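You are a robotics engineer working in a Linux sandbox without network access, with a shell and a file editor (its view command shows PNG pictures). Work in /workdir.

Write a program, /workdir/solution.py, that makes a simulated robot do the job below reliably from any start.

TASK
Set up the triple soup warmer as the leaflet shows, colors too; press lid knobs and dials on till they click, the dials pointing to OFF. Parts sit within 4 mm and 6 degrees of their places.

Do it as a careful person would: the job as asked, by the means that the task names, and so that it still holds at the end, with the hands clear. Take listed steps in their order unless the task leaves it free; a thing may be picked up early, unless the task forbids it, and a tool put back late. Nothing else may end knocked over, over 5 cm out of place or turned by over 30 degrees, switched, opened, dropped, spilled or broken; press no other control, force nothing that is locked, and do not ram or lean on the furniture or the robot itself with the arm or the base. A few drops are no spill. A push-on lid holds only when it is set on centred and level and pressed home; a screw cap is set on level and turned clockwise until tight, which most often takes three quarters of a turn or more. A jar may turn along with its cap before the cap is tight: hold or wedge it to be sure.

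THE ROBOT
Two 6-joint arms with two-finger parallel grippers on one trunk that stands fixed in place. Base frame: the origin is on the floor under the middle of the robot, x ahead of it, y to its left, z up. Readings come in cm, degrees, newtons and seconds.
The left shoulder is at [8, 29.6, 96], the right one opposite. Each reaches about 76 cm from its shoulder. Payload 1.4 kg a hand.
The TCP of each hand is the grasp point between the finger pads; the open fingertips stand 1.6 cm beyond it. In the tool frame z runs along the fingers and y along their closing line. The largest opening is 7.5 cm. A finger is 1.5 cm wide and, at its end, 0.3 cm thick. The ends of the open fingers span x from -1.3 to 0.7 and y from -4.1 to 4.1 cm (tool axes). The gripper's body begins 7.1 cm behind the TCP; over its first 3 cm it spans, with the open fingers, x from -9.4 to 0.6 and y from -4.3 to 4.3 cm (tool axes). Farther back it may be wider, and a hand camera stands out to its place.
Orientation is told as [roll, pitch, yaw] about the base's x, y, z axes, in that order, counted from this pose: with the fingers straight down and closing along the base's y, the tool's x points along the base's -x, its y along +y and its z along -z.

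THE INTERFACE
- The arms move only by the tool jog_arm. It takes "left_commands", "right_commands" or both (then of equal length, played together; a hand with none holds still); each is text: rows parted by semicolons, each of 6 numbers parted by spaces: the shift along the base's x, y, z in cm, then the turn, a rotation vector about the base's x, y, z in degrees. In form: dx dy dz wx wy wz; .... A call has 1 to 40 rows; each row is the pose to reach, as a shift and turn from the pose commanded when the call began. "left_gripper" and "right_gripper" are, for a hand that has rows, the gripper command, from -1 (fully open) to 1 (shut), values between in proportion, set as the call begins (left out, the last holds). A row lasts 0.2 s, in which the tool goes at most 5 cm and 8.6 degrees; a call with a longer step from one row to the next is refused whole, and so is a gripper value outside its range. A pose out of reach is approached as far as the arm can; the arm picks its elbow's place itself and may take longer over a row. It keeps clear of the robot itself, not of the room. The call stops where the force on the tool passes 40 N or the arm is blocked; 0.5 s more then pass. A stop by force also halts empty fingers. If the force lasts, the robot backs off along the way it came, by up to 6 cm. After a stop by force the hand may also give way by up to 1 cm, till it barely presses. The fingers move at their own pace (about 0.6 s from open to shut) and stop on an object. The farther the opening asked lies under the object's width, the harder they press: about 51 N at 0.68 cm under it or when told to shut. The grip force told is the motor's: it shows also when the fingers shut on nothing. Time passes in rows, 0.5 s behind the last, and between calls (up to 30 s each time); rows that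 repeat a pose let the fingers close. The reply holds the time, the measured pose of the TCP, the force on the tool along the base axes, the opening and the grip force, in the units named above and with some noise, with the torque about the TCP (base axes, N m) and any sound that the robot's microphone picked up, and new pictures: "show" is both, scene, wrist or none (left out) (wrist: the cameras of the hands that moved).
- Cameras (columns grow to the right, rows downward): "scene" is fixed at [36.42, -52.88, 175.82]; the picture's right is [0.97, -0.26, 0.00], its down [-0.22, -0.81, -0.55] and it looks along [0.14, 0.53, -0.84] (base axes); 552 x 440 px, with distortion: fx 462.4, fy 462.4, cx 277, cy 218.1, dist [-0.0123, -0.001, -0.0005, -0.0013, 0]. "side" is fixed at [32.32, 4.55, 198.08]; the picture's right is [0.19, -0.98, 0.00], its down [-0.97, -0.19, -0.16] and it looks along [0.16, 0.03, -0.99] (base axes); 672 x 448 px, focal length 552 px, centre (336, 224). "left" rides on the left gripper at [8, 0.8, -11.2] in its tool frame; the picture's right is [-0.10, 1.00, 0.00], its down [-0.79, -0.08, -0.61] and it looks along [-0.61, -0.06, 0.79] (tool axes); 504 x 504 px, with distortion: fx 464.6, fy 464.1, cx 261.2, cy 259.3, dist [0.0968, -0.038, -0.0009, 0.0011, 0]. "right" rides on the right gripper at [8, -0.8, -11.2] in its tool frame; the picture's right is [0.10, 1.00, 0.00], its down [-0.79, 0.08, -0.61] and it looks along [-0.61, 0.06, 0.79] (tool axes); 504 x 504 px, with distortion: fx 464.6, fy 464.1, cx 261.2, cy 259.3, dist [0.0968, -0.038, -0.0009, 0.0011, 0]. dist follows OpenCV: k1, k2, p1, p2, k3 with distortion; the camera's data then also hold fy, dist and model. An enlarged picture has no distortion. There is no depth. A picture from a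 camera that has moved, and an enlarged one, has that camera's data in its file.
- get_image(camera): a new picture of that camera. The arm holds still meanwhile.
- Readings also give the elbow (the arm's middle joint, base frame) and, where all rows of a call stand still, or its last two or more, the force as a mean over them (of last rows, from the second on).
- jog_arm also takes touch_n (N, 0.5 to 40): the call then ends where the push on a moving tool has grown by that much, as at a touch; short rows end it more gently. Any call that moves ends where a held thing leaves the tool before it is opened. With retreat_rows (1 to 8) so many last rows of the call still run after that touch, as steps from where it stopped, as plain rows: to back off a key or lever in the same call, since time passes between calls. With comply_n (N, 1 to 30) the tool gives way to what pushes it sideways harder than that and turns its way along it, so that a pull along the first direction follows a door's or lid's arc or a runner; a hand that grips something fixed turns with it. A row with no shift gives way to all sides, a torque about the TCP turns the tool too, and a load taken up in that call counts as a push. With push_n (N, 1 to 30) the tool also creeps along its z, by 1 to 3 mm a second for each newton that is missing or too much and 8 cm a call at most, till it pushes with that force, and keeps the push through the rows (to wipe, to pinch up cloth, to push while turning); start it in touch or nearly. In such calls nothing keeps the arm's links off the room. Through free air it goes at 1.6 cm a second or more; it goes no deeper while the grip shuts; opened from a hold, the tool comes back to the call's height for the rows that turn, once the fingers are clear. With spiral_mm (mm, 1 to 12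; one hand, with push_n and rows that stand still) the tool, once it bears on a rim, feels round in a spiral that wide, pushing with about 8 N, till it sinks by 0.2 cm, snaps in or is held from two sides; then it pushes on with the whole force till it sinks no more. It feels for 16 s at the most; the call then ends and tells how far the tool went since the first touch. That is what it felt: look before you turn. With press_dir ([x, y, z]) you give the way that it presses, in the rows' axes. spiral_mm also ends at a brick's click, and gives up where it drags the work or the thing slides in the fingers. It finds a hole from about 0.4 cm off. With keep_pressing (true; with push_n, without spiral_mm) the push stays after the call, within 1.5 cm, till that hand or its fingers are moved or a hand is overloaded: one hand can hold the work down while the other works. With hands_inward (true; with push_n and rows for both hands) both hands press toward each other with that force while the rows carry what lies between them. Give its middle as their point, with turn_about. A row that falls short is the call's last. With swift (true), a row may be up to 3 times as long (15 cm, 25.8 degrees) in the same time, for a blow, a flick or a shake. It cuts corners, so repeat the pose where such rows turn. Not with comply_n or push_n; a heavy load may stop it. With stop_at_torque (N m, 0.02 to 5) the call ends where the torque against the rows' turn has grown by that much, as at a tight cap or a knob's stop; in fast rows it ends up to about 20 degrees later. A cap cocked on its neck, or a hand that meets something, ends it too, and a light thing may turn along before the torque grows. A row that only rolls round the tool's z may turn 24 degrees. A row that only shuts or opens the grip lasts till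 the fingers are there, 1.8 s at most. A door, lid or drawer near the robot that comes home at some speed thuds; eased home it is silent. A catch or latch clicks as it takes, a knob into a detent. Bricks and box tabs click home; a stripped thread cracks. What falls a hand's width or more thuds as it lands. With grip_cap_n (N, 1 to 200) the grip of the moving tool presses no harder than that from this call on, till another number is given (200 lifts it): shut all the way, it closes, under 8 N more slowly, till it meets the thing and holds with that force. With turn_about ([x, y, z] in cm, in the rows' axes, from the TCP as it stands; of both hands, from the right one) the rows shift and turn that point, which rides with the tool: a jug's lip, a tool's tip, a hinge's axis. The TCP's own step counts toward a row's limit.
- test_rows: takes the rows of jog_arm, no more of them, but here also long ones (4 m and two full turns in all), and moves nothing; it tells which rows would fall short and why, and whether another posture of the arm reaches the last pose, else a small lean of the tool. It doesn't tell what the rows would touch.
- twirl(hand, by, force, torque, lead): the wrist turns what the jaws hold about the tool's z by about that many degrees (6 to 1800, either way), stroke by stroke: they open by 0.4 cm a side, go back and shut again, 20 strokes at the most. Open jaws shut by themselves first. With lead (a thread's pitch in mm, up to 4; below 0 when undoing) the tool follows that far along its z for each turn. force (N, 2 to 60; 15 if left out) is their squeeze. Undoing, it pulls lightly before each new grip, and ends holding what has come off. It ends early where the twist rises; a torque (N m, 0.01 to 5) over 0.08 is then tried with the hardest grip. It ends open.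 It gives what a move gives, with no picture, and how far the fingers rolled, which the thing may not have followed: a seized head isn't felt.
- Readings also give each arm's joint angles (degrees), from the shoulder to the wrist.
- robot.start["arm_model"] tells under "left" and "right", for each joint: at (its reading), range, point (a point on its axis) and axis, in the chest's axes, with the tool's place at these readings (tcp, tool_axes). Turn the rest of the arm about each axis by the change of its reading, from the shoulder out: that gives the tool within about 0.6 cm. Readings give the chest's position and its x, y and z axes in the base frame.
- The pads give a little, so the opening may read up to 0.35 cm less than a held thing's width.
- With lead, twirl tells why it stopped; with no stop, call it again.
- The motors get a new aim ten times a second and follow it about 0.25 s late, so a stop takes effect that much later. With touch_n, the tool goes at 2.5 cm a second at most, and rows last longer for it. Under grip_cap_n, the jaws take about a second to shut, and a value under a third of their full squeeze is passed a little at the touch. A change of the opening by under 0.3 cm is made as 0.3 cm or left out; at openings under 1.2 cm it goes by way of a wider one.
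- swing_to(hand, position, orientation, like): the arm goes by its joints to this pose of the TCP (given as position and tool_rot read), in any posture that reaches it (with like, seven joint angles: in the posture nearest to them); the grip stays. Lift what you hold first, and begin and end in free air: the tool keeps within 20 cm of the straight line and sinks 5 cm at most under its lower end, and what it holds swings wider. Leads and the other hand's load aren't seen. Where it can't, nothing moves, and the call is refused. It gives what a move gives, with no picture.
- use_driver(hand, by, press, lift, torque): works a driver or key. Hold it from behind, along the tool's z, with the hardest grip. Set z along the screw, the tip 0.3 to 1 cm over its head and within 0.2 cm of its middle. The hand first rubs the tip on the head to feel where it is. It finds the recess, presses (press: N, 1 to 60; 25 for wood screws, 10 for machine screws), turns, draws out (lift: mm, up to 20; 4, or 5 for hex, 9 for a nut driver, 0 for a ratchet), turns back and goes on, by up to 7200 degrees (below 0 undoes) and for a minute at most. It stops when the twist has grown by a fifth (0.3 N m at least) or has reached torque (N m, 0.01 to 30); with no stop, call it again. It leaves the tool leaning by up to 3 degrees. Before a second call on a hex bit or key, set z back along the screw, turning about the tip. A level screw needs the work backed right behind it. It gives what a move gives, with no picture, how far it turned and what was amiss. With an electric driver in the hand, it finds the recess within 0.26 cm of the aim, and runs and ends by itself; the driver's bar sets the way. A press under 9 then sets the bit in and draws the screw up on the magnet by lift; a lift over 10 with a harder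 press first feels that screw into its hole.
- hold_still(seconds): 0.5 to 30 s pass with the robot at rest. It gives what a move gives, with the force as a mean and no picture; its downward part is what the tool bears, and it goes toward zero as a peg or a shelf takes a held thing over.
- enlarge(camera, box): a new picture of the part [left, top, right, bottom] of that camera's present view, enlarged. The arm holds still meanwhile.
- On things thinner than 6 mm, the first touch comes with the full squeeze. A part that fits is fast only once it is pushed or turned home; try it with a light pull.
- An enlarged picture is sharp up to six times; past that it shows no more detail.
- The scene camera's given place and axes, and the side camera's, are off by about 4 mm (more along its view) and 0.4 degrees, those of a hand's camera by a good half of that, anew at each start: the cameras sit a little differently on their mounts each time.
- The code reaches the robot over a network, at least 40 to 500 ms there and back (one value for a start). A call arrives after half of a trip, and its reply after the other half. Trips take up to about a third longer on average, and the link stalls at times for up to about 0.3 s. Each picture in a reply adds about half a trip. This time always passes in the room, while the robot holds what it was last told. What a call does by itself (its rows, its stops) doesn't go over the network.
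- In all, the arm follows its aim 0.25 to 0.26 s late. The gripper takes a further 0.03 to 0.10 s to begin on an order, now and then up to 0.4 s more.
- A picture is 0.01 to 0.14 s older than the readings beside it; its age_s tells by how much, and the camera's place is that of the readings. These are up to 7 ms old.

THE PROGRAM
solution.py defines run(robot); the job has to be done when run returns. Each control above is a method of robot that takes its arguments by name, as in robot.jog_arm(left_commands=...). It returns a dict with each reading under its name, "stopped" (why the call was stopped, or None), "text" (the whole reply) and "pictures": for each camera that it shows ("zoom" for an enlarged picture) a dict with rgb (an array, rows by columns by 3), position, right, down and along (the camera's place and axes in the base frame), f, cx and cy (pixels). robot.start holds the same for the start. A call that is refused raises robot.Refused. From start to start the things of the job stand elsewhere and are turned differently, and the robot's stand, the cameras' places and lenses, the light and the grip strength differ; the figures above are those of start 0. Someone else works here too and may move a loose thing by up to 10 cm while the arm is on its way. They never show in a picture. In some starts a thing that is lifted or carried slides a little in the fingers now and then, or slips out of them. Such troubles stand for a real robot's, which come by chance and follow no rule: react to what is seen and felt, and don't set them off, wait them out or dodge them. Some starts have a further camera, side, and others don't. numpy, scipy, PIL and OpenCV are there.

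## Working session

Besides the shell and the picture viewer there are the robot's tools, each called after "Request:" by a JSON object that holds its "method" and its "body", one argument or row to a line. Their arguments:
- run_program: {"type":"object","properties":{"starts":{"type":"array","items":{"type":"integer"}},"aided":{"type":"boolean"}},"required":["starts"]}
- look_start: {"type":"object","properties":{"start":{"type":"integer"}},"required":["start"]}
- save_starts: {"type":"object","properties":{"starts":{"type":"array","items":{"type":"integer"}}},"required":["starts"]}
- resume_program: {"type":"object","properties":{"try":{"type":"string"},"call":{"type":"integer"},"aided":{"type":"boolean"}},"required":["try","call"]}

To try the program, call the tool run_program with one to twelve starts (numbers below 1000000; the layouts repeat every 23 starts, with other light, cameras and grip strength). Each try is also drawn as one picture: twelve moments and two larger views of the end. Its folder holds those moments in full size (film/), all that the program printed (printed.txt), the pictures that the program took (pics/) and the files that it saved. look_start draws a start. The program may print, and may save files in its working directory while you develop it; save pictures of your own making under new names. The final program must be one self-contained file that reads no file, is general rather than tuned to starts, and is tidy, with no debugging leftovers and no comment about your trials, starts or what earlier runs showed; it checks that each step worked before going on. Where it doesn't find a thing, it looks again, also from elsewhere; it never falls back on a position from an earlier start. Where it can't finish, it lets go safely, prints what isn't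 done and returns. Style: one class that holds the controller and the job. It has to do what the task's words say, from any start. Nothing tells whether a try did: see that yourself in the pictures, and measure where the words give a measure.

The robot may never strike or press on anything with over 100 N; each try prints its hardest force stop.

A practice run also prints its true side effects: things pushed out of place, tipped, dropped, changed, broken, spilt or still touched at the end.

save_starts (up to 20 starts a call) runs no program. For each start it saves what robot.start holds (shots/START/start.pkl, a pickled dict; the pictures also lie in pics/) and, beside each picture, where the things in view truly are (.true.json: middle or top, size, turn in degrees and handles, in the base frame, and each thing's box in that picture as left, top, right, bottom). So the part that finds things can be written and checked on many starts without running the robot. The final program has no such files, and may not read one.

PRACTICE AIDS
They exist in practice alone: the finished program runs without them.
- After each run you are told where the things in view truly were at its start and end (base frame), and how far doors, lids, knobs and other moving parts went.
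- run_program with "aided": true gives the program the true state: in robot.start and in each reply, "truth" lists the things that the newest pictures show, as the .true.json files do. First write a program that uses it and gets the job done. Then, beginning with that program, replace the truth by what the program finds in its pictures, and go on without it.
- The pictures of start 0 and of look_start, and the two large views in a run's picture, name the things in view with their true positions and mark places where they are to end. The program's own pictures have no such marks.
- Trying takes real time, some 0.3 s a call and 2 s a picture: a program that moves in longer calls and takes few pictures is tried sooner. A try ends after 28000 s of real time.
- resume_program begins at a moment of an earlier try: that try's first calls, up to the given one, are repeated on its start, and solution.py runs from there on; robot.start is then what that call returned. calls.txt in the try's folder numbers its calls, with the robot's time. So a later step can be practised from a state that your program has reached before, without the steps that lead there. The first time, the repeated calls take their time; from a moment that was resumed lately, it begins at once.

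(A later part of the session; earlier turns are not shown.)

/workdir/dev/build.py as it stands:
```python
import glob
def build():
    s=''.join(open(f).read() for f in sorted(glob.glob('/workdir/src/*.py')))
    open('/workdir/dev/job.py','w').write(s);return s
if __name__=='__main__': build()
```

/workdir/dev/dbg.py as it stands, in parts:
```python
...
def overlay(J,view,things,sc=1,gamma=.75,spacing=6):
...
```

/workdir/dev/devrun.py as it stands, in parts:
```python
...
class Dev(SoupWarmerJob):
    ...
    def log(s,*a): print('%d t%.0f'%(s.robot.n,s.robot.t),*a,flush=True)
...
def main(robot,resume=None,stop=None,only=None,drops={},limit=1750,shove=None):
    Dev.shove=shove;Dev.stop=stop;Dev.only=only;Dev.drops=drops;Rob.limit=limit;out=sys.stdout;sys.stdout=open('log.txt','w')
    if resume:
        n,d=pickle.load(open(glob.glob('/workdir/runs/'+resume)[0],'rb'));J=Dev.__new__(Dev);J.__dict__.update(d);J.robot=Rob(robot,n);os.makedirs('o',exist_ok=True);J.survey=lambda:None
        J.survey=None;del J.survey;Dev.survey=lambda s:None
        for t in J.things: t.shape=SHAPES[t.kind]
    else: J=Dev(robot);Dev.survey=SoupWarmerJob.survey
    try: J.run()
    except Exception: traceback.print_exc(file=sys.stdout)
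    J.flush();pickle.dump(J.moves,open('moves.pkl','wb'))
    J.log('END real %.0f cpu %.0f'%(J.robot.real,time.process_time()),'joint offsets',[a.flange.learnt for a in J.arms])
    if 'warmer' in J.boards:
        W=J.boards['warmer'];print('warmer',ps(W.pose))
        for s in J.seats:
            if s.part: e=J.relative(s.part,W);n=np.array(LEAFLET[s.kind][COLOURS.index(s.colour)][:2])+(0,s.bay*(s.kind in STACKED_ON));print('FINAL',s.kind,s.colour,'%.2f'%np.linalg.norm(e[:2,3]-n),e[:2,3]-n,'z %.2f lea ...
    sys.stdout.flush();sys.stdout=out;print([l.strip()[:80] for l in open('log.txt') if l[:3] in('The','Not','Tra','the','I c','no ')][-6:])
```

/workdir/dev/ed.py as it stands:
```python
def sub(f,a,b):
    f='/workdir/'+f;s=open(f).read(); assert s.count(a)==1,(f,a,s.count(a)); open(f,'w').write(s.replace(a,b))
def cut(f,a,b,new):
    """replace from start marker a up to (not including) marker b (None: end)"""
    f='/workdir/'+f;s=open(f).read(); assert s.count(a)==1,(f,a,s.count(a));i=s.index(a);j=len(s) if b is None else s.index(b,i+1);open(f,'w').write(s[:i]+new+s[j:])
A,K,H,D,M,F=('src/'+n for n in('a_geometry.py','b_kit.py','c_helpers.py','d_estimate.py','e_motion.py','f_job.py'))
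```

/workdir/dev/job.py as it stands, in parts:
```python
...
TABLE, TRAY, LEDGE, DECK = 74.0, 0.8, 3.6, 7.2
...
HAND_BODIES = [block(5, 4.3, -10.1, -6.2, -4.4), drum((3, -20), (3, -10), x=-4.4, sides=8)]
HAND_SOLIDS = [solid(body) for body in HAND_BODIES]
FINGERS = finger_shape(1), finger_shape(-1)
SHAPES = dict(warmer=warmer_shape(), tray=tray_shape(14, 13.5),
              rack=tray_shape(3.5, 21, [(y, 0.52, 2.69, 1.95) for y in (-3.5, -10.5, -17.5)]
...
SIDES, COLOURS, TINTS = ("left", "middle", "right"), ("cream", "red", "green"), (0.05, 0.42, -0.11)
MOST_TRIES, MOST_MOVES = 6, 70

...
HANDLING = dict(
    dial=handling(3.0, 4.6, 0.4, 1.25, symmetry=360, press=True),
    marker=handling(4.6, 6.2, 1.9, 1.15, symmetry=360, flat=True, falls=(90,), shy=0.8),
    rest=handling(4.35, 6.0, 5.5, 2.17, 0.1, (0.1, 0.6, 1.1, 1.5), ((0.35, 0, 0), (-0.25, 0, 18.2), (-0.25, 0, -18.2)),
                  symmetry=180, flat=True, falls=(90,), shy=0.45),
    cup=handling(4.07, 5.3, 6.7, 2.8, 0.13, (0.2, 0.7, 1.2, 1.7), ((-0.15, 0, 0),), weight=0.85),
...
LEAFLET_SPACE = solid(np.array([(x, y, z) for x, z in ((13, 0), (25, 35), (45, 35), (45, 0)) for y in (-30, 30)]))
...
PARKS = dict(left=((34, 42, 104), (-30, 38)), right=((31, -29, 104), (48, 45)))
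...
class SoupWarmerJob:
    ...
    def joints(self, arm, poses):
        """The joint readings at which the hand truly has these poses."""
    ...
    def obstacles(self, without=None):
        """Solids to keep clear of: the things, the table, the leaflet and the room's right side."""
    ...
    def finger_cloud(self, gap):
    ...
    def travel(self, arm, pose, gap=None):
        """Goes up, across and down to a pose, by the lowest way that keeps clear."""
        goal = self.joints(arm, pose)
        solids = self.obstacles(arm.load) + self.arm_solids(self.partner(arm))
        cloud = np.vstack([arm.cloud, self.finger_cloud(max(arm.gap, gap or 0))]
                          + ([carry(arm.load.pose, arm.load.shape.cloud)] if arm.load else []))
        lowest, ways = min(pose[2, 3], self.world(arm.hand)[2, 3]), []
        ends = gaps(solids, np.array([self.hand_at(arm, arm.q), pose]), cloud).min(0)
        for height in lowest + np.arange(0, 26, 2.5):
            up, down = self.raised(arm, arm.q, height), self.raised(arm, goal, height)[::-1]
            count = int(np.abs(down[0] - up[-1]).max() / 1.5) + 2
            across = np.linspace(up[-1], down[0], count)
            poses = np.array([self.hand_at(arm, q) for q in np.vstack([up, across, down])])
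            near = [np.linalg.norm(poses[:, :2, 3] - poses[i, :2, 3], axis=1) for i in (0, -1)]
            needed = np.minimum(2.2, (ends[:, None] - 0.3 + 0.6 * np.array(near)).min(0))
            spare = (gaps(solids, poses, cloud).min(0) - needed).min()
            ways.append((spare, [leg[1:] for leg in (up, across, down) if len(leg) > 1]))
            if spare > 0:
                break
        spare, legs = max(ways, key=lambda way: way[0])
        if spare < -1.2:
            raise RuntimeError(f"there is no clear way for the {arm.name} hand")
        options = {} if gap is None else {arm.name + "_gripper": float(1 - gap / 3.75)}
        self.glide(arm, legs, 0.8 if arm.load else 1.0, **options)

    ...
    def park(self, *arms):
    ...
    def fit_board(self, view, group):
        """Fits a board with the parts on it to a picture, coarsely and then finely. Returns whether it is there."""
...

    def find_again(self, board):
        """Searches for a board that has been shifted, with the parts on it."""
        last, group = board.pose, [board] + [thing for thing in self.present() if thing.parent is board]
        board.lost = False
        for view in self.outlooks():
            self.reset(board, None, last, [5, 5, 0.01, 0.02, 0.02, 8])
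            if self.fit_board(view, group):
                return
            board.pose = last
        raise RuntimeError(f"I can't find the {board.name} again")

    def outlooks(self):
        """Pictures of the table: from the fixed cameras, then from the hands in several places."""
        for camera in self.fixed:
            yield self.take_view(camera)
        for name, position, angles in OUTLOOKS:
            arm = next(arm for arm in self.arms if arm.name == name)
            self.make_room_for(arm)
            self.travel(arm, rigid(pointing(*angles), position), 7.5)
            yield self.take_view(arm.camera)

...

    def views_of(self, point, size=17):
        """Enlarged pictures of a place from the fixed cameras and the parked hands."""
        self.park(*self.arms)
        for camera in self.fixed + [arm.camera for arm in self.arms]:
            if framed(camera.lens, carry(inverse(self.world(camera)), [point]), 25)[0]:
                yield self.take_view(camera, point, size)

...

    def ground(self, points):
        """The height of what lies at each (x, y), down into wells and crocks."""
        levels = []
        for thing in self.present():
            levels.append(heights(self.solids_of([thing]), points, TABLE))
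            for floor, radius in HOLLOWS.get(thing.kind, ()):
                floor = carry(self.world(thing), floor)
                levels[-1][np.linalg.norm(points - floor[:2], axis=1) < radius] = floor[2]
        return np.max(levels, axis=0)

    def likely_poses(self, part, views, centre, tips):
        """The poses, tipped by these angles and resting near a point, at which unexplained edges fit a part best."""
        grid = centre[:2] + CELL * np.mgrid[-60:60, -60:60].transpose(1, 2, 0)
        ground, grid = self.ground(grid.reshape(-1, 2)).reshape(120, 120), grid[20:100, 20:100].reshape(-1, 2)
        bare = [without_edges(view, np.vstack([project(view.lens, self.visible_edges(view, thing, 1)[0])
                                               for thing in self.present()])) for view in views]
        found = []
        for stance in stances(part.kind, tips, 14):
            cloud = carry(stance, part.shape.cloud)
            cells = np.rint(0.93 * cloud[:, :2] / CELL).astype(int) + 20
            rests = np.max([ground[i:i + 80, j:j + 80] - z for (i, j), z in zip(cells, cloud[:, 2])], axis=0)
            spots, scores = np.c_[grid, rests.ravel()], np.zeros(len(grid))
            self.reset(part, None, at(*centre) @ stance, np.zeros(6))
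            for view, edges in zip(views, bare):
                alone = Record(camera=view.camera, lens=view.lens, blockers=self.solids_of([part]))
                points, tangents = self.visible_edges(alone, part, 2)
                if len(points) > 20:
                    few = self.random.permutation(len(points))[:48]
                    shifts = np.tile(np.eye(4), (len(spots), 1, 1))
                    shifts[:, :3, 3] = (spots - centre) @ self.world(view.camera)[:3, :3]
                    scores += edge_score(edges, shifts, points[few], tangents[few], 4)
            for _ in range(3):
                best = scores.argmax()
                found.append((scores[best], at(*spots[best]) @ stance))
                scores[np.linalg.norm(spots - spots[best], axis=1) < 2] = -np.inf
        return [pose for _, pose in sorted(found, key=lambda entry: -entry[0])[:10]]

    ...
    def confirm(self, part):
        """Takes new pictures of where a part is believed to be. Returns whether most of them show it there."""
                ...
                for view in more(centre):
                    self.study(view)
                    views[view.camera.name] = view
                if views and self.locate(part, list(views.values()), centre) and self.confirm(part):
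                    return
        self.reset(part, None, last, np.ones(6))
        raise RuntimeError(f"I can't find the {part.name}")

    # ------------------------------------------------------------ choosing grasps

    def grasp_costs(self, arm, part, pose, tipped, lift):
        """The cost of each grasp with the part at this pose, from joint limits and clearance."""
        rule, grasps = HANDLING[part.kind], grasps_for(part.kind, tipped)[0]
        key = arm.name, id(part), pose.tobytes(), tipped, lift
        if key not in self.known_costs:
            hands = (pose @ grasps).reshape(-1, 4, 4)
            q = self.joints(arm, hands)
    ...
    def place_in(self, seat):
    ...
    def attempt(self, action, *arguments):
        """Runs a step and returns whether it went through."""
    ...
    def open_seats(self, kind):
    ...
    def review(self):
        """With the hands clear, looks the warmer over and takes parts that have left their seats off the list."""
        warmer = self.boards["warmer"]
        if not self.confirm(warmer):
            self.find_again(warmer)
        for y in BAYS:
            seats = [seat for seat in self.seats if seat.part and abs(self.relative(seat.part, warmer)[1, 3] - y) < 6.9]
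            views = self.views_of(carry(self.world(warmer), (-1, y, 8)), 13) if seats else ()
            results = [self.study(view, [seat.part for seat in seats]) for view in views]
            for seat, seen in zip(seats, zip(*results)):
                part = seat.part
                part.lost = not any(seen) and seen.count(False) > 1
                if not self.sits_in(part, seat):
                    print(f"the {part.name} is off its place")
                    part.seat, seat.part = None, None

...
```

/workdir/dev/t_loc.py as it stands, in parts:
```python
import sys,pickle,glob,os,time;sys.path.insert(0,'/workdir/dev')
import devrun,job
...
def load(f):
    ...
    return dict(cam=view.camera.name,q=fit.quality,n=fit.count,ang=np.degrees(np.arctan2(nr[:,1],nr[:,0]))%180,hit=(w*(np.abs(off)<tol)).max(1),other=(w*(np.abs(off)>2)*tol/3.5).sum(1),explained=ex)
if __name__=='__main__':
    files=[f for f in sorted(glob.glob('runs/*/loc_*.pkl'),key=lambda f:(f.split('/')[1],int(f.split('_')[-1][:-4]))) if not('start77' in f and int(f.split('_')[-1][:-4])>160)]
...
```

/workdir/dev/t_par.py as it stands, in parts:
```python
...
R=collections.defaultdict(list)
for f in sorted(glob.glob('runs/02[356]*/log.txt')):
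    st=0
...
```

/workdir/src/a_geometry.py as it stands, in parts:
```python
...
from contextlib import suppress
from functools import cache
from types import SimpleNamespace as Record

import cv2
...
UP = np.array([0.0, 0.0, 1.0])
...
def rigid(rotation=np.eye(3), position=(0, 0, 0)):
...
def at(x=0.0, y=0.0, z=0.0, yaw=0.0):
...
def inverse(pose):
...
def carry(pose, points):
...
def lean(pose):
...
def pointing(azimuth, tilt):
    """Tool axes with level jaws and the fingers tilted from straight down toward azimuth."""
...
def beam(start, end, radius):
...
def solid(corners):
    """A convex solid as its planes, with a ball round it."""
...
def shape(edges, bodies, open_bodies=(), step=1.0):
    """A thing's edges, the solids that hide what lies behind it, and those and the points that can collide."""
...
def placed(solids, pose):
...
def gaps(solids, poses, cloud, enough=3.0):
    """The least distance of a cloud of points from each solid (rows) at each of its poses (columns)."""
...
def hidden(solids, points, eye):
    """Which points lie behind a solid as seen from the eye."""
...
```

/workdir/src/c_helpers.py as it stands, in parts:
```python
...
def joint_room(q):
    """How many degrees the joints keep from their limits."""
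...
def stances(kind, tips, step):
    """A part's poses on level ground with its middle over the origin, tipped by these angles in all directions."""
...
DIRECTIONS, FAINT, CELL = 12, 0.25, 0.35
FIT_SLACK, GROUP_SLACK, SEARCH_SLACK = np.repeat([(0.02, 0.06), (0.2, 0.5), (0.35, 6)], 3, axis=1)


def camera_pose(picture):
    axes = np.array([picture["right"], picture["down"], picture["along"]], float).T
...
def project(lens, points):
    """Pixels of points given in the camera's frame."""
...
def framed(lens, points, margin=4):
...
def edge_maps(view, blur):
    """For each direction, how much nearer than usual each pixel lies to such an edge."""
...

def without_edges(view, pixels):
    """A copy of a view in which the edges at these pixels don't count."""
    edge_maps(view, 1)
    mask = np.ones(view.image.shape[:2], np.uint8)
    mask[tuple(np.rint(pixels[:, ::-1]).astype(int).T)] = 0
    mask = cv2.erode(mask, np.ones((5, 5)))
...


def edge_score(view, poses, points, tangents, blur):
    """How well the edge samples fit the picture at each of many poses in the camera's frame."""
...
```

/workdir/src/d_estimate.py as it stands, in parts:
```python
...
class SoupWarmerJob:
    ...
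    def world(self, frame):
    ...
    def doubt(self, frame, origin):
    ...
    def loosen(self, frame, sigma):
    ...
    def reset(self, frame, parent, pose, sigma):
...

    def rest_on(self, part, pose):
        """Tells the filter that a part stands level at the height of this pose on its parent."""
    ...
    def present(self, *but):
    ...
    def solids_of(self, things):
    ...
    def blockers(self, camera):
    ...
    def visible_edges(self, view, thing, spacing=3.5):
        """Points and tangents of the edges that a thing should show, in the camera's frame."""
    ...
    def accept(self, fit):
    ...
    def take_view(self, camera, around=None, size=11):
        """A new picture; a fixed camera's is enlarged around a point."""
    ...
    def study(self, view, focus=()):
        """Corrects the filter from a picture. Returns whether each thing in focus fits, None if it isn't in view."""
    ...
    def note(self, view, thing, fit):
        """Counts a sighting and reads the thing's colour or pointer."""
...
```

```bash
cd /workdir; rm -rf src_v4; cp -r src src_v4; cd dev; python3 - <<'E'
from ed import *
cut(H,'def without_edges(','def edge_score(','''def without_edges(view, pixels, blockers):
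    """A copy of a view in which faint edges and those at these pixels don't count, with further blockers."""
    edge_maps(view, 1)
    mask = np.ones(view.image.shape[:2], np.uint8)
    mask[tuple(np.rint(pixels[:, ::-1]).astype(int).T)] = 0
    mask = cv2.erode(mask, np.ones((5, 5)))
    return Record(**{**vars(view), "maps": {0: [ridges * mask for ridges in view.maps[0]]},
                     "gain": view.gain * mask[..., None] / 2, "blockers": view.blockers + blockers})


''')
sub(H,'''FIT_SLACK, GROUP_SLACK, SEARCH_SLACK = np.repeat([(0.02, 0.06), (0.2, 0.5), (0.35, 6)], 3, axis=1)
''','''FIT_SLACK, GROUP_SLACK, SEARCH_SLACK = np.repeat([(0.02, 0.06), (0.2, 0.5), (0.35, 6)], 3, axis=1)
RESTING_SLACK = np.array([0.35, 0.35, 0.08, 0.7, 0.7, 6])
SOME_EVIDENCE, AMPLE_EVIDENCE = 0.6, 1.3
''')
sub(D,'''    def rest_on(self, part, pose):''','''    def snapshot(self):
        return self.cov.copy(), [(frame.parent, frame.pose, frame.learnt) for frame in self.frames]

    def restore(self, snapshot):
        self.cov = snapshot[0].copy()
        for frame, state in zip(self.frames, snapshot[1]):
            frame.parent, frame.pose, frame.learnt = state

    def rest_on(self, part, pose):''')
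cut(F,'    def find_again(self, board):','    def outlooks(','''    def check_board(self, board):
        """Looks whether a board is still where it was; if not, searches for it with the parts on it."""
        self.loosen(board, GROUP_SLACK)
        results = [self.study(view, [board])[0] for view in self.views_of(self.world(board)[:3, 3] + 3 * UP, 15)]
        if results.count(False) <= results.count(True):
            return
        group = [board] + [thing for thing in self.present() if thing.parent is board]
        last, sigma = board.pose, self.doubt(board, None)
        for view in self.outlooks():
            self.reset(board, None, last, [5, 5, 0.01, 0.02, 0.02, 8])
            if self.fit_board(view, group):
                return
            self.reset(board, None, last, sigma)
        raise RuntimeError(f"I can't find the {board.name} again")

''')
cut(F,'    def views_of(self, point','    def ground(self','''    def views_of(self, point, size):
        """Enlarged pictures of a place from the fixed cameras and the parked hands."""
        self.park(*self.arms)
        for camera in self.fixed + [arm.camera for arm in self.arms]:
            if framed(camera.lens, carry(inverse(self.world(camera)), [point]), 25)[0]:
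                yield self.take_view(camera, point, size)

    def view_from_above(self, point):
        """A picture of a place from whichever hand gets a clear look down on it, if one does."""
        for tilt in (5, 15, 25, 35, 45):
            for arm in sorted(self.arms, key=lambda arm: -arm.side * point[1]):
                axes = pointing(np.degrees(np.arctan2(point[1] - 30 * arm.side, point[0] - 6)), tilt)
                pose = rigid(axes, point - axes @ (-7, 0, 24))
                clear = gaps(self.obstacles(), pose[None], np.vstack([arm.cloud, self.finger_cloud(7.5)])).min()
                if joint_room(self.joints(arm, pose)) > 5 and clear >= 3 and self.attempt(self.travel, arm, pose, 7.5):
                    yield self.take_view(arm.camera)
                    return

    def inspect(self, point, size):
        """Pictures of a place from all sides, in which only what is neither known nor screened off counts."""
        views = {}
        for view in chain(self.views_of(point, size), self.view_from_above(point)):
            self.study(view)
            known = np.vstack([self.visible_edges(view, thing, 1)[0] for thing in self.present()])
            screens = placed([LEAFLET_SPACE], self.world(self.boards["warmer"]))
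            for arm in self.arms:
                screens += placed([HAND_SCREEN], self.world(arm.hand)) if arm.camera is not view.camera else []
            views[view.camera.name] = without_edges(view, project(view.lens, known), screens)
        return list(views.values())

''')
cut(F,'    def likely_poses(self','    # ------------------------------------------------------------ choosing grasps','''    def likely_poses(self, part, views, centre, radius, tips):
        """The poses, tipped by these angles and resting near a point, at which a part fits the edges best."""
        half, margin = int(radius / CELL), 20
        grid = centre[:2] + CELL * (np.indices([2 * (half + margin)] * 2).transpose(1, 2, 0) - half - margin)
        ground, inner = self.ground(grid.reshape(-1, 2)).reshape(grid.shape[:2]), slice(margin, -margin)
        grid, found = grid[inner, inner].reshape(-1, 2), []
        tops = np.c_[grid, ground[inner, inner].ravel() + 1.5]
        in_sight = [~hidden(view.blockers, tops, self.world(view.camera)[:3, 3]) for view in views]
        for stance in stances(part.kind, tips, 14):
            cloud = carry(stance, part.shape.cloud)
            cells = np.rint(0.93 * cloud[:, :2] / CELL).astype(int) + margin
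            rests = np.max([ground[i:i + 2 * half, j:j + 2 * half] - z for (i, j), z in zip(cells, cloud[:, 2])], 0)
            spots, scores = np.c_[grid, rests.ravel()], np.zeros(len(grid))
            self.reset(part, None, at(*centre) @ stance, np.zeros(6))
            for view, seen in zip(views, in_sight):
                alone = Record(camera=view.camera, lens=view.lens, blockers=self.solids_of([part]))
                points, tangents = self.visible_edges(alone, part, 2)
                if len(points) > 20:
                    few = self.random.permutation(len(points))[:48]
                    shifts = np.tile(np.eye(4), (len(spots), 1, 1))
                    shifts[:, :3, 3] = (spots - centre) @ self.world(view.camera)[:3, :3]
                    scores += seen * edge_score(view, shifts, points[few], tangents[few], 4)
            for _ in range(3):
                best = scores.argmax()
                found.append((scores[best], at(*spots[best]) @ stance))
                scores[np.linalg.norm(spots - spots[best], axis=1) < 2] = -np.inf
        return [pose for _, pose in sorted(found, key=lambda entry: -entry[0])[:7]]

    def weigh(self, part, views, pose, slack):
        """Fits a lost part to several pictures at once, from a pose. Returns how strongly they speak for it."""
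        root = np.kron(np.eye(2), pose[:3, :3].T) @ np.diag(slack)
        self.reset(part, None, pose, root @ root.T)
        views = [Record(**{**vars(view), "blockers": view.blockers + self.solids_of([part])}) for view in views]
        for view in views:
            self.accept(self.fit(view, [part], needed=0.25))
        fits = [self.accept(self.fit(view, [part], needed=0.25)) for view in views]
        return sum(np.sqrt(fit.count / 100) * max(fit.quality - 0.25, -0.1) for fit in fits if fit), views, fits

    def locate(self, part, views, centre, radius):
        """Tries a lost part's poses around a point and keeps the best. Returns the spots that it may be at."""
        places = [part.home] + [self.place_in(seat)[:2] for seat in self.open_seats(part.kind)]
        poses = [pose for parent, place in places
                 if np.linalg.norm((pose := self.world(parent) @ place)[:2, 3] - centre[:2]) < radius]
        start, trials, spots = self.snapshot(), [], []
        for tips, resting in (((0,), True), (HANDLING[part.kind].falls, True), (range(12, 175, 13), False)):
            if not resting and max(trial.evidence for trial in trials) > AMPLE_EVIDENCE:
                break
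            for pose in poses + self.likely_poses(part, views, centre, radius, tips):
                for slack, favour in [(SEARCH_SLACK, 1.0)] + [(RESTING_SLACK, 1.15)] * resting:
                    self.restore(start)
                    evidence, seen, fits = self.weigh(part, views, pose, slack)
                    trials.append(Record(evidence=favour * evidence, state=self.snapshot(), sights=zip(seen, fits),
                                         middle=carry(part.pose, part.shape.cloud.mean(0))))
            poses = []
        trials.sort(key=lambda trial: -trial.evidence)
        self.trials=trials
        for trial in trials:
            if trial.evidence > SOME_EVIDENCE and all(np.linalg.norm(trial.middle - spot) > 3 for spot in spots):
                spots.append(trial.middle)
        self.restore(trials[0].state if spots else start)
        part.tints, part.pointer_seen = [], False
        for view, fit in trials[0].sights if spots else ():
            self.note(view, part, fit)
        return spots

    def search(self, part):
        """Finds a part that isn't where it should be: near there first, then all over the table."""
        if part.parent and part.parent.kind in ("tray", "rack"):
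            self.attempt(self.check_board, part.parent)
        last = self.world(part)
        near = np.r_[last[:2, 3], TABLE + 1]
        others = [np.array([x, y, TABLE + 1]) for x in (48, 68) for y in (-30, -6, 18, 42, 66)]
        for centre in [near] + sorted(others, key=lambda point: np.linalg.norm(point - near)):
            for spot in self.locate(part, self.inspect(centre, 17), centre, 14)[:2]:
                if self.locate(part, self.inspect(spot, 11), spot, 3):
                    part.lost = False
                    return
        self.reset(part, None, last, np.ones(6))
        raise RuntimeError(f"I can't find the {part.name}")

''')
sub(F,'''        if not self.confirm(warmer):
            self.find_again(warmer)
''','''        self.check_board(warmer)
''')
sub(A,'from functools import cache\n','from functools import cache\nfrom itertools import chain\n')
sub(K,'HAND_SOLIDS = [solid(body) for body in HAND_BODIES]\n','''HAND_SOLIDS = [solid(body) for body in HAND_BODIES]
HAND_SCREEN = solid(beam(np.array([-3, 0, -9]), np.array([-4.4, 0, -20]), 9))
''')
sub(K,'MOST_TRIES, MOST_MOVES = 6, 70','MOST_TRIES, MOST_MOVES = 8, 70')
sub(M,'''        lowest, ways = min(pose[2, 3], self.world(arm.hand)[2, 3]), []
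''','''        lowest, ways = min(pose[2, 3], self.world(arm.hand)[2, 3]), []
        if any(thing.lost for thing in self.things):
            lowest = max(lowest, TABLE + 18)
''')
E
cat > /workdir/dev/t_loc3.py <<'E'
import sys;sys.path.insert(0,'/workdir/dev')
from t_loc import *
import cv2;cv2.setNumThreads(1)
def bare(J,views):
    out=[]
    for view in views:
        known=np.vstack([J.visible_edges(view,t,1)[0] for t in J.present()])
        sc=placed([LEAFLET_SPACE],J.world(J.boards['warmer']))
        for arm in J.arms:
            if arm.camera is not view.camera and (view.camera.parent is not None or np.linalg.norm(J.world(arm.hand)[:3,3]-PARKS[arm.name][0])<5): sc+=placed([HAND_SCREEN],J.world(arm.hand))
        out.append(without_edges(view,project(view.lens,known),sc))
    return out
if __name__=='__main__':
    files=[f for p in sys.argv[3:] for f in sorted(glob.glob('/workdir/runs/'+p),key=lambda f:(f.split('/')[3],int(f.split('_')[-1][:-4])))]
    for f in files[int(sys.argv[1])::int(sys.argv[2])]:
        t0=time.time();J,part,views,c=load(f)
        spots=J.locate(part,bare(J,views),c,14)
        n=f.split('_')[-1][:-4];old=[l.strip() for l in open(os.path.dirname(f)+'/log.txt') if l.startswith(n+' ') and 'LOCATE' in l]
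        print(f[14:],part.kind,'%.0f s'%(time.time()-t0),len(J.trials),'OLD',old[0].split('LOCATE')[1] if old else '')
        seen=[]
        for t in J.trials:
            pose=t.state[1][[x is part for x in J.frames].index(True)][1]
            if any(np.linalg.norm(t.middle-m)<1.5 and pose[:3,2]@z>.9 for m,z in seen): continue
            seen.append((t.middle,pose[:3,2]))
            if len(seen)>3: break
            print('    %.2f mid[%.1f %.1f %.1f] org[%.1f %.1f %.1f] lean %.0f'%(t.evidence,*t.middle,*pose[:3,3],lean(pose)),flush=True)
E
cd /workdir; python3 dev/build.py; (python3 dev/t_loc3.py 0 2 '028*start7[5689]/loc*' '028*start8*/loc*' '027*/loc*' '028*77/loc_[48]*' '028*77/loc_11*' > v/l0.txt 2>&1 &  python3 dev/t_loc3.py 1 2 '028*start7[5689]/loc*' '028*start8*/loc*' '027*/loc*' '028*77/loc_[48]*' '028*77/loc_11*' > v/l1.txt 2>&1; wait); cat v/l0.txt v/l1.txt
```

```text
Still running in the background as job /tmp/bash_jobs.1000/95bb55635887 (pid 10098).
```

```bash
cd /workdir; cat v/l0.txt v/l1.txt
```

```text
028_start75/loc_33.pkl dial 34 s 31 OLD  dial True [ 47.   -10.52  75.  ] 2 [45.17 -12.96 74.66 | 17.1 -1.2 1.5]
    0.86 mid[45.1 -13.5 75.6] org[45.1 -13.4 74.8] lean 0
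    0.52 mid[45.0 -13.4 75.6] org[45.1 -13.4 76.4] lean 170
    0.24 mid[43.9 0.6 76.2] org[44.7 0.6 76.2] lean 88
028_start76/loc_96.pkl marker 94 s 39 OLD  green marker True [45.23  9.81 75.  ] 4 [48.45 9.72 74.97 | -99.8 7.6 145.9]
    1.45 mid[46.7 10.0 75.6] org[48.4 9.7 75.0] lean 69
    0.81 mid[46.6 9.8 75.5] org[44.8 10.1 76.0] lean 102
    0.45 mid[45.4 9.6 75.4] org[47.2 9.6 75.8] lean 100
028_start76/loc_184.pkl marker 117 s 39 OLD  green marker True [44.68  9.96 75.  ] 4 [44.84 9.94 76.35 | 3.5 111.2 -5.6]
    1.55 mid[46.6 9.9 75.6] org[48.4 9.7 75.0] lean 69
    1.51 mid[46.5 9.7 75.6] org[44.8 9.9 76.4] lean 112
    0.63 mid[45.3 9.6 75.3] org[47.1 9.6 75.7] lean 100
028_start78/loc_100.pkl cup 77 s 27 OLD  cup True [68.07 37.7  75.  ] 4 [77.88 49.79 78.52 | 44.6 101.1 -24.6]
    -0.01 mid[70.0 25.7 85.2] org[69.9 24.7 81.3] lean 14
    -0.04 mid[54.4 25.8 79.2] org[50.5 25.6 78.7] lean 82
    -0.06 mid[55.8 34.9 81.0] org[54.9 38.6 81.9] lean 103
028_start78/loc_129.pkl cup 78 s 27 OLD  cup True [77.86 49.6  75.  ] 4 [84.87 33.87 75.82 | -74.6 52.8 89.0]
    -0.01 mid[88.1 59.4 77.1] org[89.9 56.0 76.1] lean 74
    -0.11 mid[65.3 46.3 84.6] org[64.6 50.0 83.6] lean 75
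    -0.13 mid[69.3 40.7 83.2] org[65.3 40.7 83.3] lean 90
028_start78/loc_144.pkl cup 74 s 27 OLD  cup True [72. 42. 75.] 4 [86.48 29.98 75.50 | -65.0 43.1 75.7]
    -0.11 mid[60.2 45.6 82.2] org[60.4 49.2 83.8] lean 113
    -0.14 mid[58.1 45.0 77.5] org[61.9 44.0 77.3] lean 87
    -0.16 mid[73.5 29.0 84.7] org[69.9 28.4 83.0] lean 65
028_start79/loc_57.pkl crock 93 s 29 OLD  cream crock True [66.49 31.91 75.  ] 4 [64.68 32.99 79.22 | 21.4 21.5 -93.7]
    0.91 mid[55.5 23.5 85.7] org[58.2 23.5 89.3] lean 143
    0.91 mid[55.2 18.9 85.9] org[57.9 18.9 89.6] lean 143
    0.62 mid[55.3 26.3 85.8] org[58.0 26.2 89.4] lean 142
028_start75/loc_56.pkl dial 35 s 29 OLD  dial True [ 44.88 -13.39  75.  ] 2 [44.91 -13.63 74.84 | -0.9 0.5 0.2]
    0.92 mid[44.9 -13.6 75.6] org[44.9 -13.6 74.8] lean 0
    0.65 mid[44.9 -13.6 75.6] org[44.9 -13.5 76.4] lean 170
    0.36 mid[43.4 0.3 76.3] org[42.5 0.3 76.3] lean 89
028_start76/loc_160.pkl marker 97 s 39 OLD  green marker True [48.47  9.7  75.  ] 4 [44.67 9.95 75.40 | 2.5 95.1 -4.9]
    0.80 mid[46.5 10.0 75.4] org[48.4 9.7 75.1] lean 77
    0.74 mid[46.5 9.8 75.5] org[44.7 10.0 76.0] lean 103
    0.28 mid[51.7 15.4 76.5] org[51.6 15.4 74.7] lean 2
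028_start78/loc_98.pkl cup 93 s 27 OLD  cup False [68.07 37.7  75.  ] 4 [77.01 30.95 75.58 | 8.0 50.6 -16.8]
    -0.04 mid[56.1 34.1 79.3] org[56.2 30.3 80.2] lean 103
    -0.11 mid[55.9 36.3 80.1] org[56.1 32.4 80.3] lean 93
    -0.14 mid[70.8 26.0 85.3] org[70.0 25.3 81.5] lean 15
028_start78/loc_123.pkl cup 60 s 27 OLD  cup True [77.86 49.6  75.  ] 3 [80.61 39.97 75.58 | -6.3 57.5 14.7]
    0.02 mid[66.4 40.6 83.2] org[62.4 40.4 83.2] lean 90
    -0.00 mid[77.5 61.1 76.0] org[81.4 60.8 76.7] lean 100
    -0.02 mid[78.1 59.1 74.6] org[81.8 58.8 76.2] lean 113
028_start78/loc_138.pkl cup 82 s 27 OLD  cup True [72. 42. 75.] 4 [84.33 33.93 79.41 | 70.9 96.1 -48.5]
    -0.04 mid[59.1 29.3 83.0] org[59.1 25.4 83.2] lean 92
    -0.08 mid[70.8 31.7 85.4] org[68.1 34.2 86.8] lean 110
    -0.18 mid[60.3 32.0 84.7] org[64.0 32.2 86.1] lean 110
028_start78/loc_169.pkl cup 74 s 27 OLD  cup True [86.35 29.92 75.  ] 4 [91.26 20.65 80.53 | 148.9 1.0 -82.5]
    0.09 mid[72.3 21.0 84.6] org[75.1 18.5 83.3] lean 71
    -0.08 mid[75.0 19.7 82.7] org[75.1 15.8 82.3] lean 84
    -0.09 mid[73.4 20.3 84.7] org[74.6 23.9 83.6] lean 74
028_start80/loc_97.pkl lid 76 s 29 OLD  lid True [66.83 -7.34 75.  ] 4 [65.00 -14.18 76.85 | 5.8 29.4 -31.9]
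    1.12 mid[65.3 -14.2 77.6] org[64.9 -14.0 76.9] lean 29
    0.62 mid[65.2 -14.2 77.6] org[65.6 -14.4 78.4] lean 150
    -0.14 mid[56.2 3.7 82.3] org[57.0 3.7 82.5] lean 103
028_start82/loc_111.pkl lid 8 s 22 OLD  lid True [ 45.54 -27.35  75.  ] 2 [45.24 -27.33 74.81 | -0.1 -0.2 -0.1]
    1.84 mid[45.3 -27.3 75.7] org[45.2 -27.3 74.8] lean 0
    0.51 mid[45.1 -26.9 76.7] org[44.9 -26.2 77.2] lean 129
    -0.07 mid[44.6 -27.0 77.4] org[44.9 -26.7 78.2] lean 148
028_start83/loc_31.pkl dial 36 s 29 OLD  dial True [ 47.12 -12.44  75.  ] 2 [45.98 -13.87 74.85 | -0.4 0.6 73.6]
    0.81 mid[46.0 -13.8 75.6] org[46.0 -13.8 74.8] lean 0
    0.63 mid[42.9 -2.6 75.0] org[42.1 -2.6 74.9] lean 85
    0.51 mid[46.0 -13.7 75.6] org[46.0 -13.6 76.4] lean 170
027_start59/loc_239.pkl cup 11 s 22 OLD  cup True [50.7 52.3 75. ] 3 [50.19 51.92 74.80 | -0.4 0.0 0.2]
    1.67 mid[50.2 52.0 78.8] org[50.1 51.9 74.8] lean 0
    1.26 mid[50.1 51.9 78.8] org[50.1 51.9 82.8] lean 179
    0.25 mid[49.7 50.4 79.2] org[49.3 49.4 75.4] lean 17
```

```bash
cd /workdir; cat > dev/t_loc4.py <<'E'
import sys;sys.path.insert(0,'/workdir/dev')
from t_loc3 import *
from dbg import overlay
import cProfile,pstats
f=glob.glob('/workdir/runs/'+sys.argv[1])[0];J,part,views,c=load(f);B=bare(J,views)
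pr=cProfile.Profile();pr.enable();spots=J.locate(part,B,c,14);pr.disable();pstats.Stats(pr).sort_stats('cumtime').print_stats(14)
rows=[]
for k,t in enumerate(J.trials):
    J.restore(t.state);e,seen,fits=J.weigh(part,B,part.pose,SEARCH_SLACK*.3)
    print('%.2f %.2f'%(t.evidence,e),t.middle.round(1),'lean %.0f'%lean(part.pose),[(v.camera.name,f.count,round(f.quality,2)) for v,f in zip(seen,fits) if f])
    if k in (0,1): rows.append(np.hstack([cv2.resize(overlay(J,v,[part],1),(500,450)) for v in seen]))
    if k>9: break
cv2.imwrite('/workdir/v/s.png',np.vstack(rows))
E
python3 dev/t_loc4.py '028*79/loc_57.pkl' 2>&1 | cut -c1-200; cat v/l0.txt v/l1.txt | tail -n +62 | head -0; tail -n 24 v/l0.txt; tail -n 12 v/l1.txt
```

```text
         3718506 function calls (3705460 primitive calls) in 127.396 seconds

   Ordered by: cumulative time
   List reduced from 292 to 14 due to restriction <14>

   ncalls  tottime  percall  cumtime  percall filename:lineno(function)
        1    0.001    0.001  128.116  128.116 /workdir/dev/job.py:1384(locate)
        3    3.845    1.282   99.127   33.042 /workdir/dev/job.py:1346(likely_poses)
     1525   25.097    0.016   98.947    0.065 /workdir/dev/job.py:611(edge_score)
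    22241   44.498    0.002   48.411    0.002 /workdir/dev/job.py:549(project)
       29    0.008    0.000   28.972    0.999 /workdir/dev/job.py:1374(weigh)
      232    0.059    0.000   28.824    0.124 /workdir/dev/job.py:883(fit)
     7668   16.558    0.002   16.586    0.002 /workdir/dev/job.py:51(carry_each)
      232    1.826    0.008   16.077    0.069 /workdir/dev/job.py:649(likely_twists)
     3974    0.006    0.000   10.747    0.003 {built-in method builtins.max}
     1043    0.006    0.000   10.741    0.010 /workdir/dev/job.py:897(<genexpr>)
      811    1.144    0.001   10.734    0.013 /workdir/dev/job.py:678(settle)
   235305    7.224    0.000    7.224    0.000 {method 'reduce' of 'numpy.ufunc' objects}
     2433    1.512    0.001    5.809    0.002 /workdir/dev/job.py:633(edges_across)


0.91 0.33 [55.5 23.5 85.7] lean 143 [('scene', 221, np.float64(-0.03)), ('side', 240, np.float64(0.01)), ('left', 221, np.float64(0.43)), ('right', 381, np.float64(0.44))]
0.91 0.42 [55.2 18.9 85.9] lean 143 [('scene', 229, np.float64(0.09)), ('side', 241, np.float64(0.02)), ('left', 127, np.float64(0.42)), ('right', 399, np.float64(0.52))]
0.62 0.49 [55.3 26.3 85.8] lean 143 [('scene', 223, np.float64(0.06)), ('side', 241, np.float64(0.04)), ('left', 348, np.float64(0.56)), ('right', 346, np.float64(0.37))]
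0.18 0.03 [53.3 19.4 83.5] lean 73 [('scene', 206, np.float64(0.55)), ('side', 288, np.float64(0.17)), ('left', 116, np.float64(0.01)), ('right', 274, np.float64(0.04))]
0.13 -0.06 [53.6 22.6 83.8] lean 73 [('scene', 168, np.float64(0.47)), ('side', 186, np.float64(0.2)), ('left', 135, np.float64(0.0)), ('right', 232, np.float64(0.02))]
0.13 -0.02 [53.3 22.5 83.8] lean 73 [('scene', 232, np.float64(0.55)), ('side', 306, np.float64(0.03)), ('left', 189, np.float64(0.01)), ('right', 264, np.float64(0.05))]
0.06 0.02 [53.2 26.1 83.5] lean 73 [('scene', 232, np.float64(0.53)), ('side', 307, np.float64(0.2)), ('left', 243, np.float64(0.04)), ('right', 248, np.float64(0.04))]
0.01 0.15 [53.7 32.3 83.9] lean 76 [('scene', 184, np.float64(-0.01)), ('side', 264, np.float64(0.62)), ('left', 310, np.float64(0.0)), ('right', 189, np.float64(-0.0))]
0.01 -0.09 [53.6 19.6 83.8] lean 73 [('scene', 174, np.float64(0.47)), ('side', 190, np.float64(0.14)), ('left', 77, np.float64(0.0)), ('right', 239, np.float64(-0.0))]
-0.04 -0.10 [53.6 26.8 82.9] lean 73 [('scene', 262, np.float64(0.49)), ('side', 306, np.float64(0.08)), ('left', 260, np.float64(0.06)), ('right', 243, np.float64(0.02))]
-0.08 -0.01 [53.6 31.9 83.7] lean 76 [('scene', 166, np.float64(-0.05)), ('side', 182, np.float64(0.55)), ('left', 301, np.float64(-0.0)), ('right', 143, np.float64(-0.0))]
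028_start78/loc_100.pkl cup 77 s 27 OLD  cup True [68.07 37.7  75.  ] 4 [77.88 49.79 78.52 | 44.6 101.1 -24.6]
    -0.01 mid[70.0 25.7 85.2] org[69.9 24.7 81.3] lean 14
    -0.04 mid[54.4 25.8 79.2] org[50.5 25.6 78.7] lean 82
    -0.06 mid[55.8 34.9 81.0] org[54.9 38.6 81.9] lean 103
028_start78/loc_129.pkl cup 78 s 27 OLD  cup True [77.86 49.6  75.  ] 4 [84.87 33.87 75.82 | -74.6 52.8 89.0]
    -0.01 mid[88.1 59.4 77.1] org[89.9 56.0 76.1] lean 74
    -0.11 mid[65.3 46.3 84.6] org[64.6 50.0 83.6] lean 75
    -0.13 mid[69.3 40.7 83.2] org[65.3 40.7 83.3] lean 90
028_start78/loc_144.pkl cup 74 s 27 OLD  cup True [72. 42. 75.] 4 [86.48 29.98 75.50 | -65.0 43.1 75.7]
    -0.11 mid[60.2 45.6 82.2] org[60.4 49.2 83.8] lean 113
    -0.14 mid[58.1 45.0 77.5] org[61.9 44.0 77.3] lean 87
    -0.16 mid[73.5 29.0 84.7] org[69.9 28.4 83.0] lean 65
028_start79/loc_57.pkl crock 93 s 29 OLD  cream crock True [66.49 31.91 75.  ] 4 [64.68 32.99 79.22 | 21.4 21.5 -93.7]
    0.91 mid[55.5 23.5 85.7] org[58.2 23.5 89.3] lean 143
    0.91 mid[55.2 18.9 85.9] org[57.9 18.9 89.6] lean 143
    0.62 mid[55.3 26.3 85.8] org[58.0 26.2 89.4] lean 142
028_start81/loc_179.pkl knob 37 s 29 OLD  knob True [51.62 -8.2  75.  ] 2 [51.06 -8.72 74.75 | -0.1 -0.7 0.0]
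    0.85 mid[51.1 -8.7 75.6] org[51.1 -8.7 74.8] lean 0
    0.27 mid[51.3 -9.0 75.9] org[52.0 -9.5 75.8] lean 80
    0.15 mid[51.4 -8.7 76.5] org[51.5 -8.7 77.3] lean 172
028_start82/loc_209.pkl knob 125 s 31 OLD  knob True [58.42 -0.72 75.  ] 4 [55.85 -3.98 75.80 | 61.2 61.7 -69.8]
    0.23 mid[56.1 -6.6 75.8] org[56.2 -7.4 75.7] lean 80
    0.18 mid[55.9 -6.1 75.7] org[56.1 -6.7 75.1] lean 48
    -0.03 mid[54.2 1.0 78.6] org[54.0 1.0 77.8] lean 12
027_start59/loc_239.pkl cup 11 s 22 OLD  cup True [50.7 52.3 75. ] 3 [50.19 51.92 74.80 | -0.4 0.0 0.2]
    1.67 mid[50.2 52.0 78.8] org[50.1 51.9 74.8] lean 0
    1.26 mid[50.1 51.9 78.8] org[50.1 51.9 82.8] lean 179
    0.25 mid[49.7 50.4 79.2] org[49.3 49.4 75.4] lean 17
027_start61/loc_443.pkl knob 42 s 29 OLD  knob True [ 51.86 -18.61  75.  ] 2 [47.95 -27.46 74.85 | -0.6 -0.8 -0.3]
    0.82 mid[47.9 -27.4 75.7] org[47.9 -27.4 74.8] lean 0
    0.40 mid[48.0 -27.1 75.9] org[47.8 -26.2 75.8] lean 80
    0.22 mid[47.6 -28.4 76.1] org[47.5 -29.2 75.8] lean 68
028_start77/loc_89.pkl dial 120 s 29 OLD  dial True [59.8  -4.47 75.  ] 4 [48.14 -11.49 74.61 | 0.3 -11.8 -1.6]
    0.50 mid[47.8 -11.5 75.6] org[47.8 -11.5 74.8] lean 0
    0.21 mid[58.3 2.5 80.3] org[57.8 2.5 79.7] lean 36
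    0.21 mid[47.7 -11.5 75.8] org[47.9 -11.4 76.6] lean 172
```

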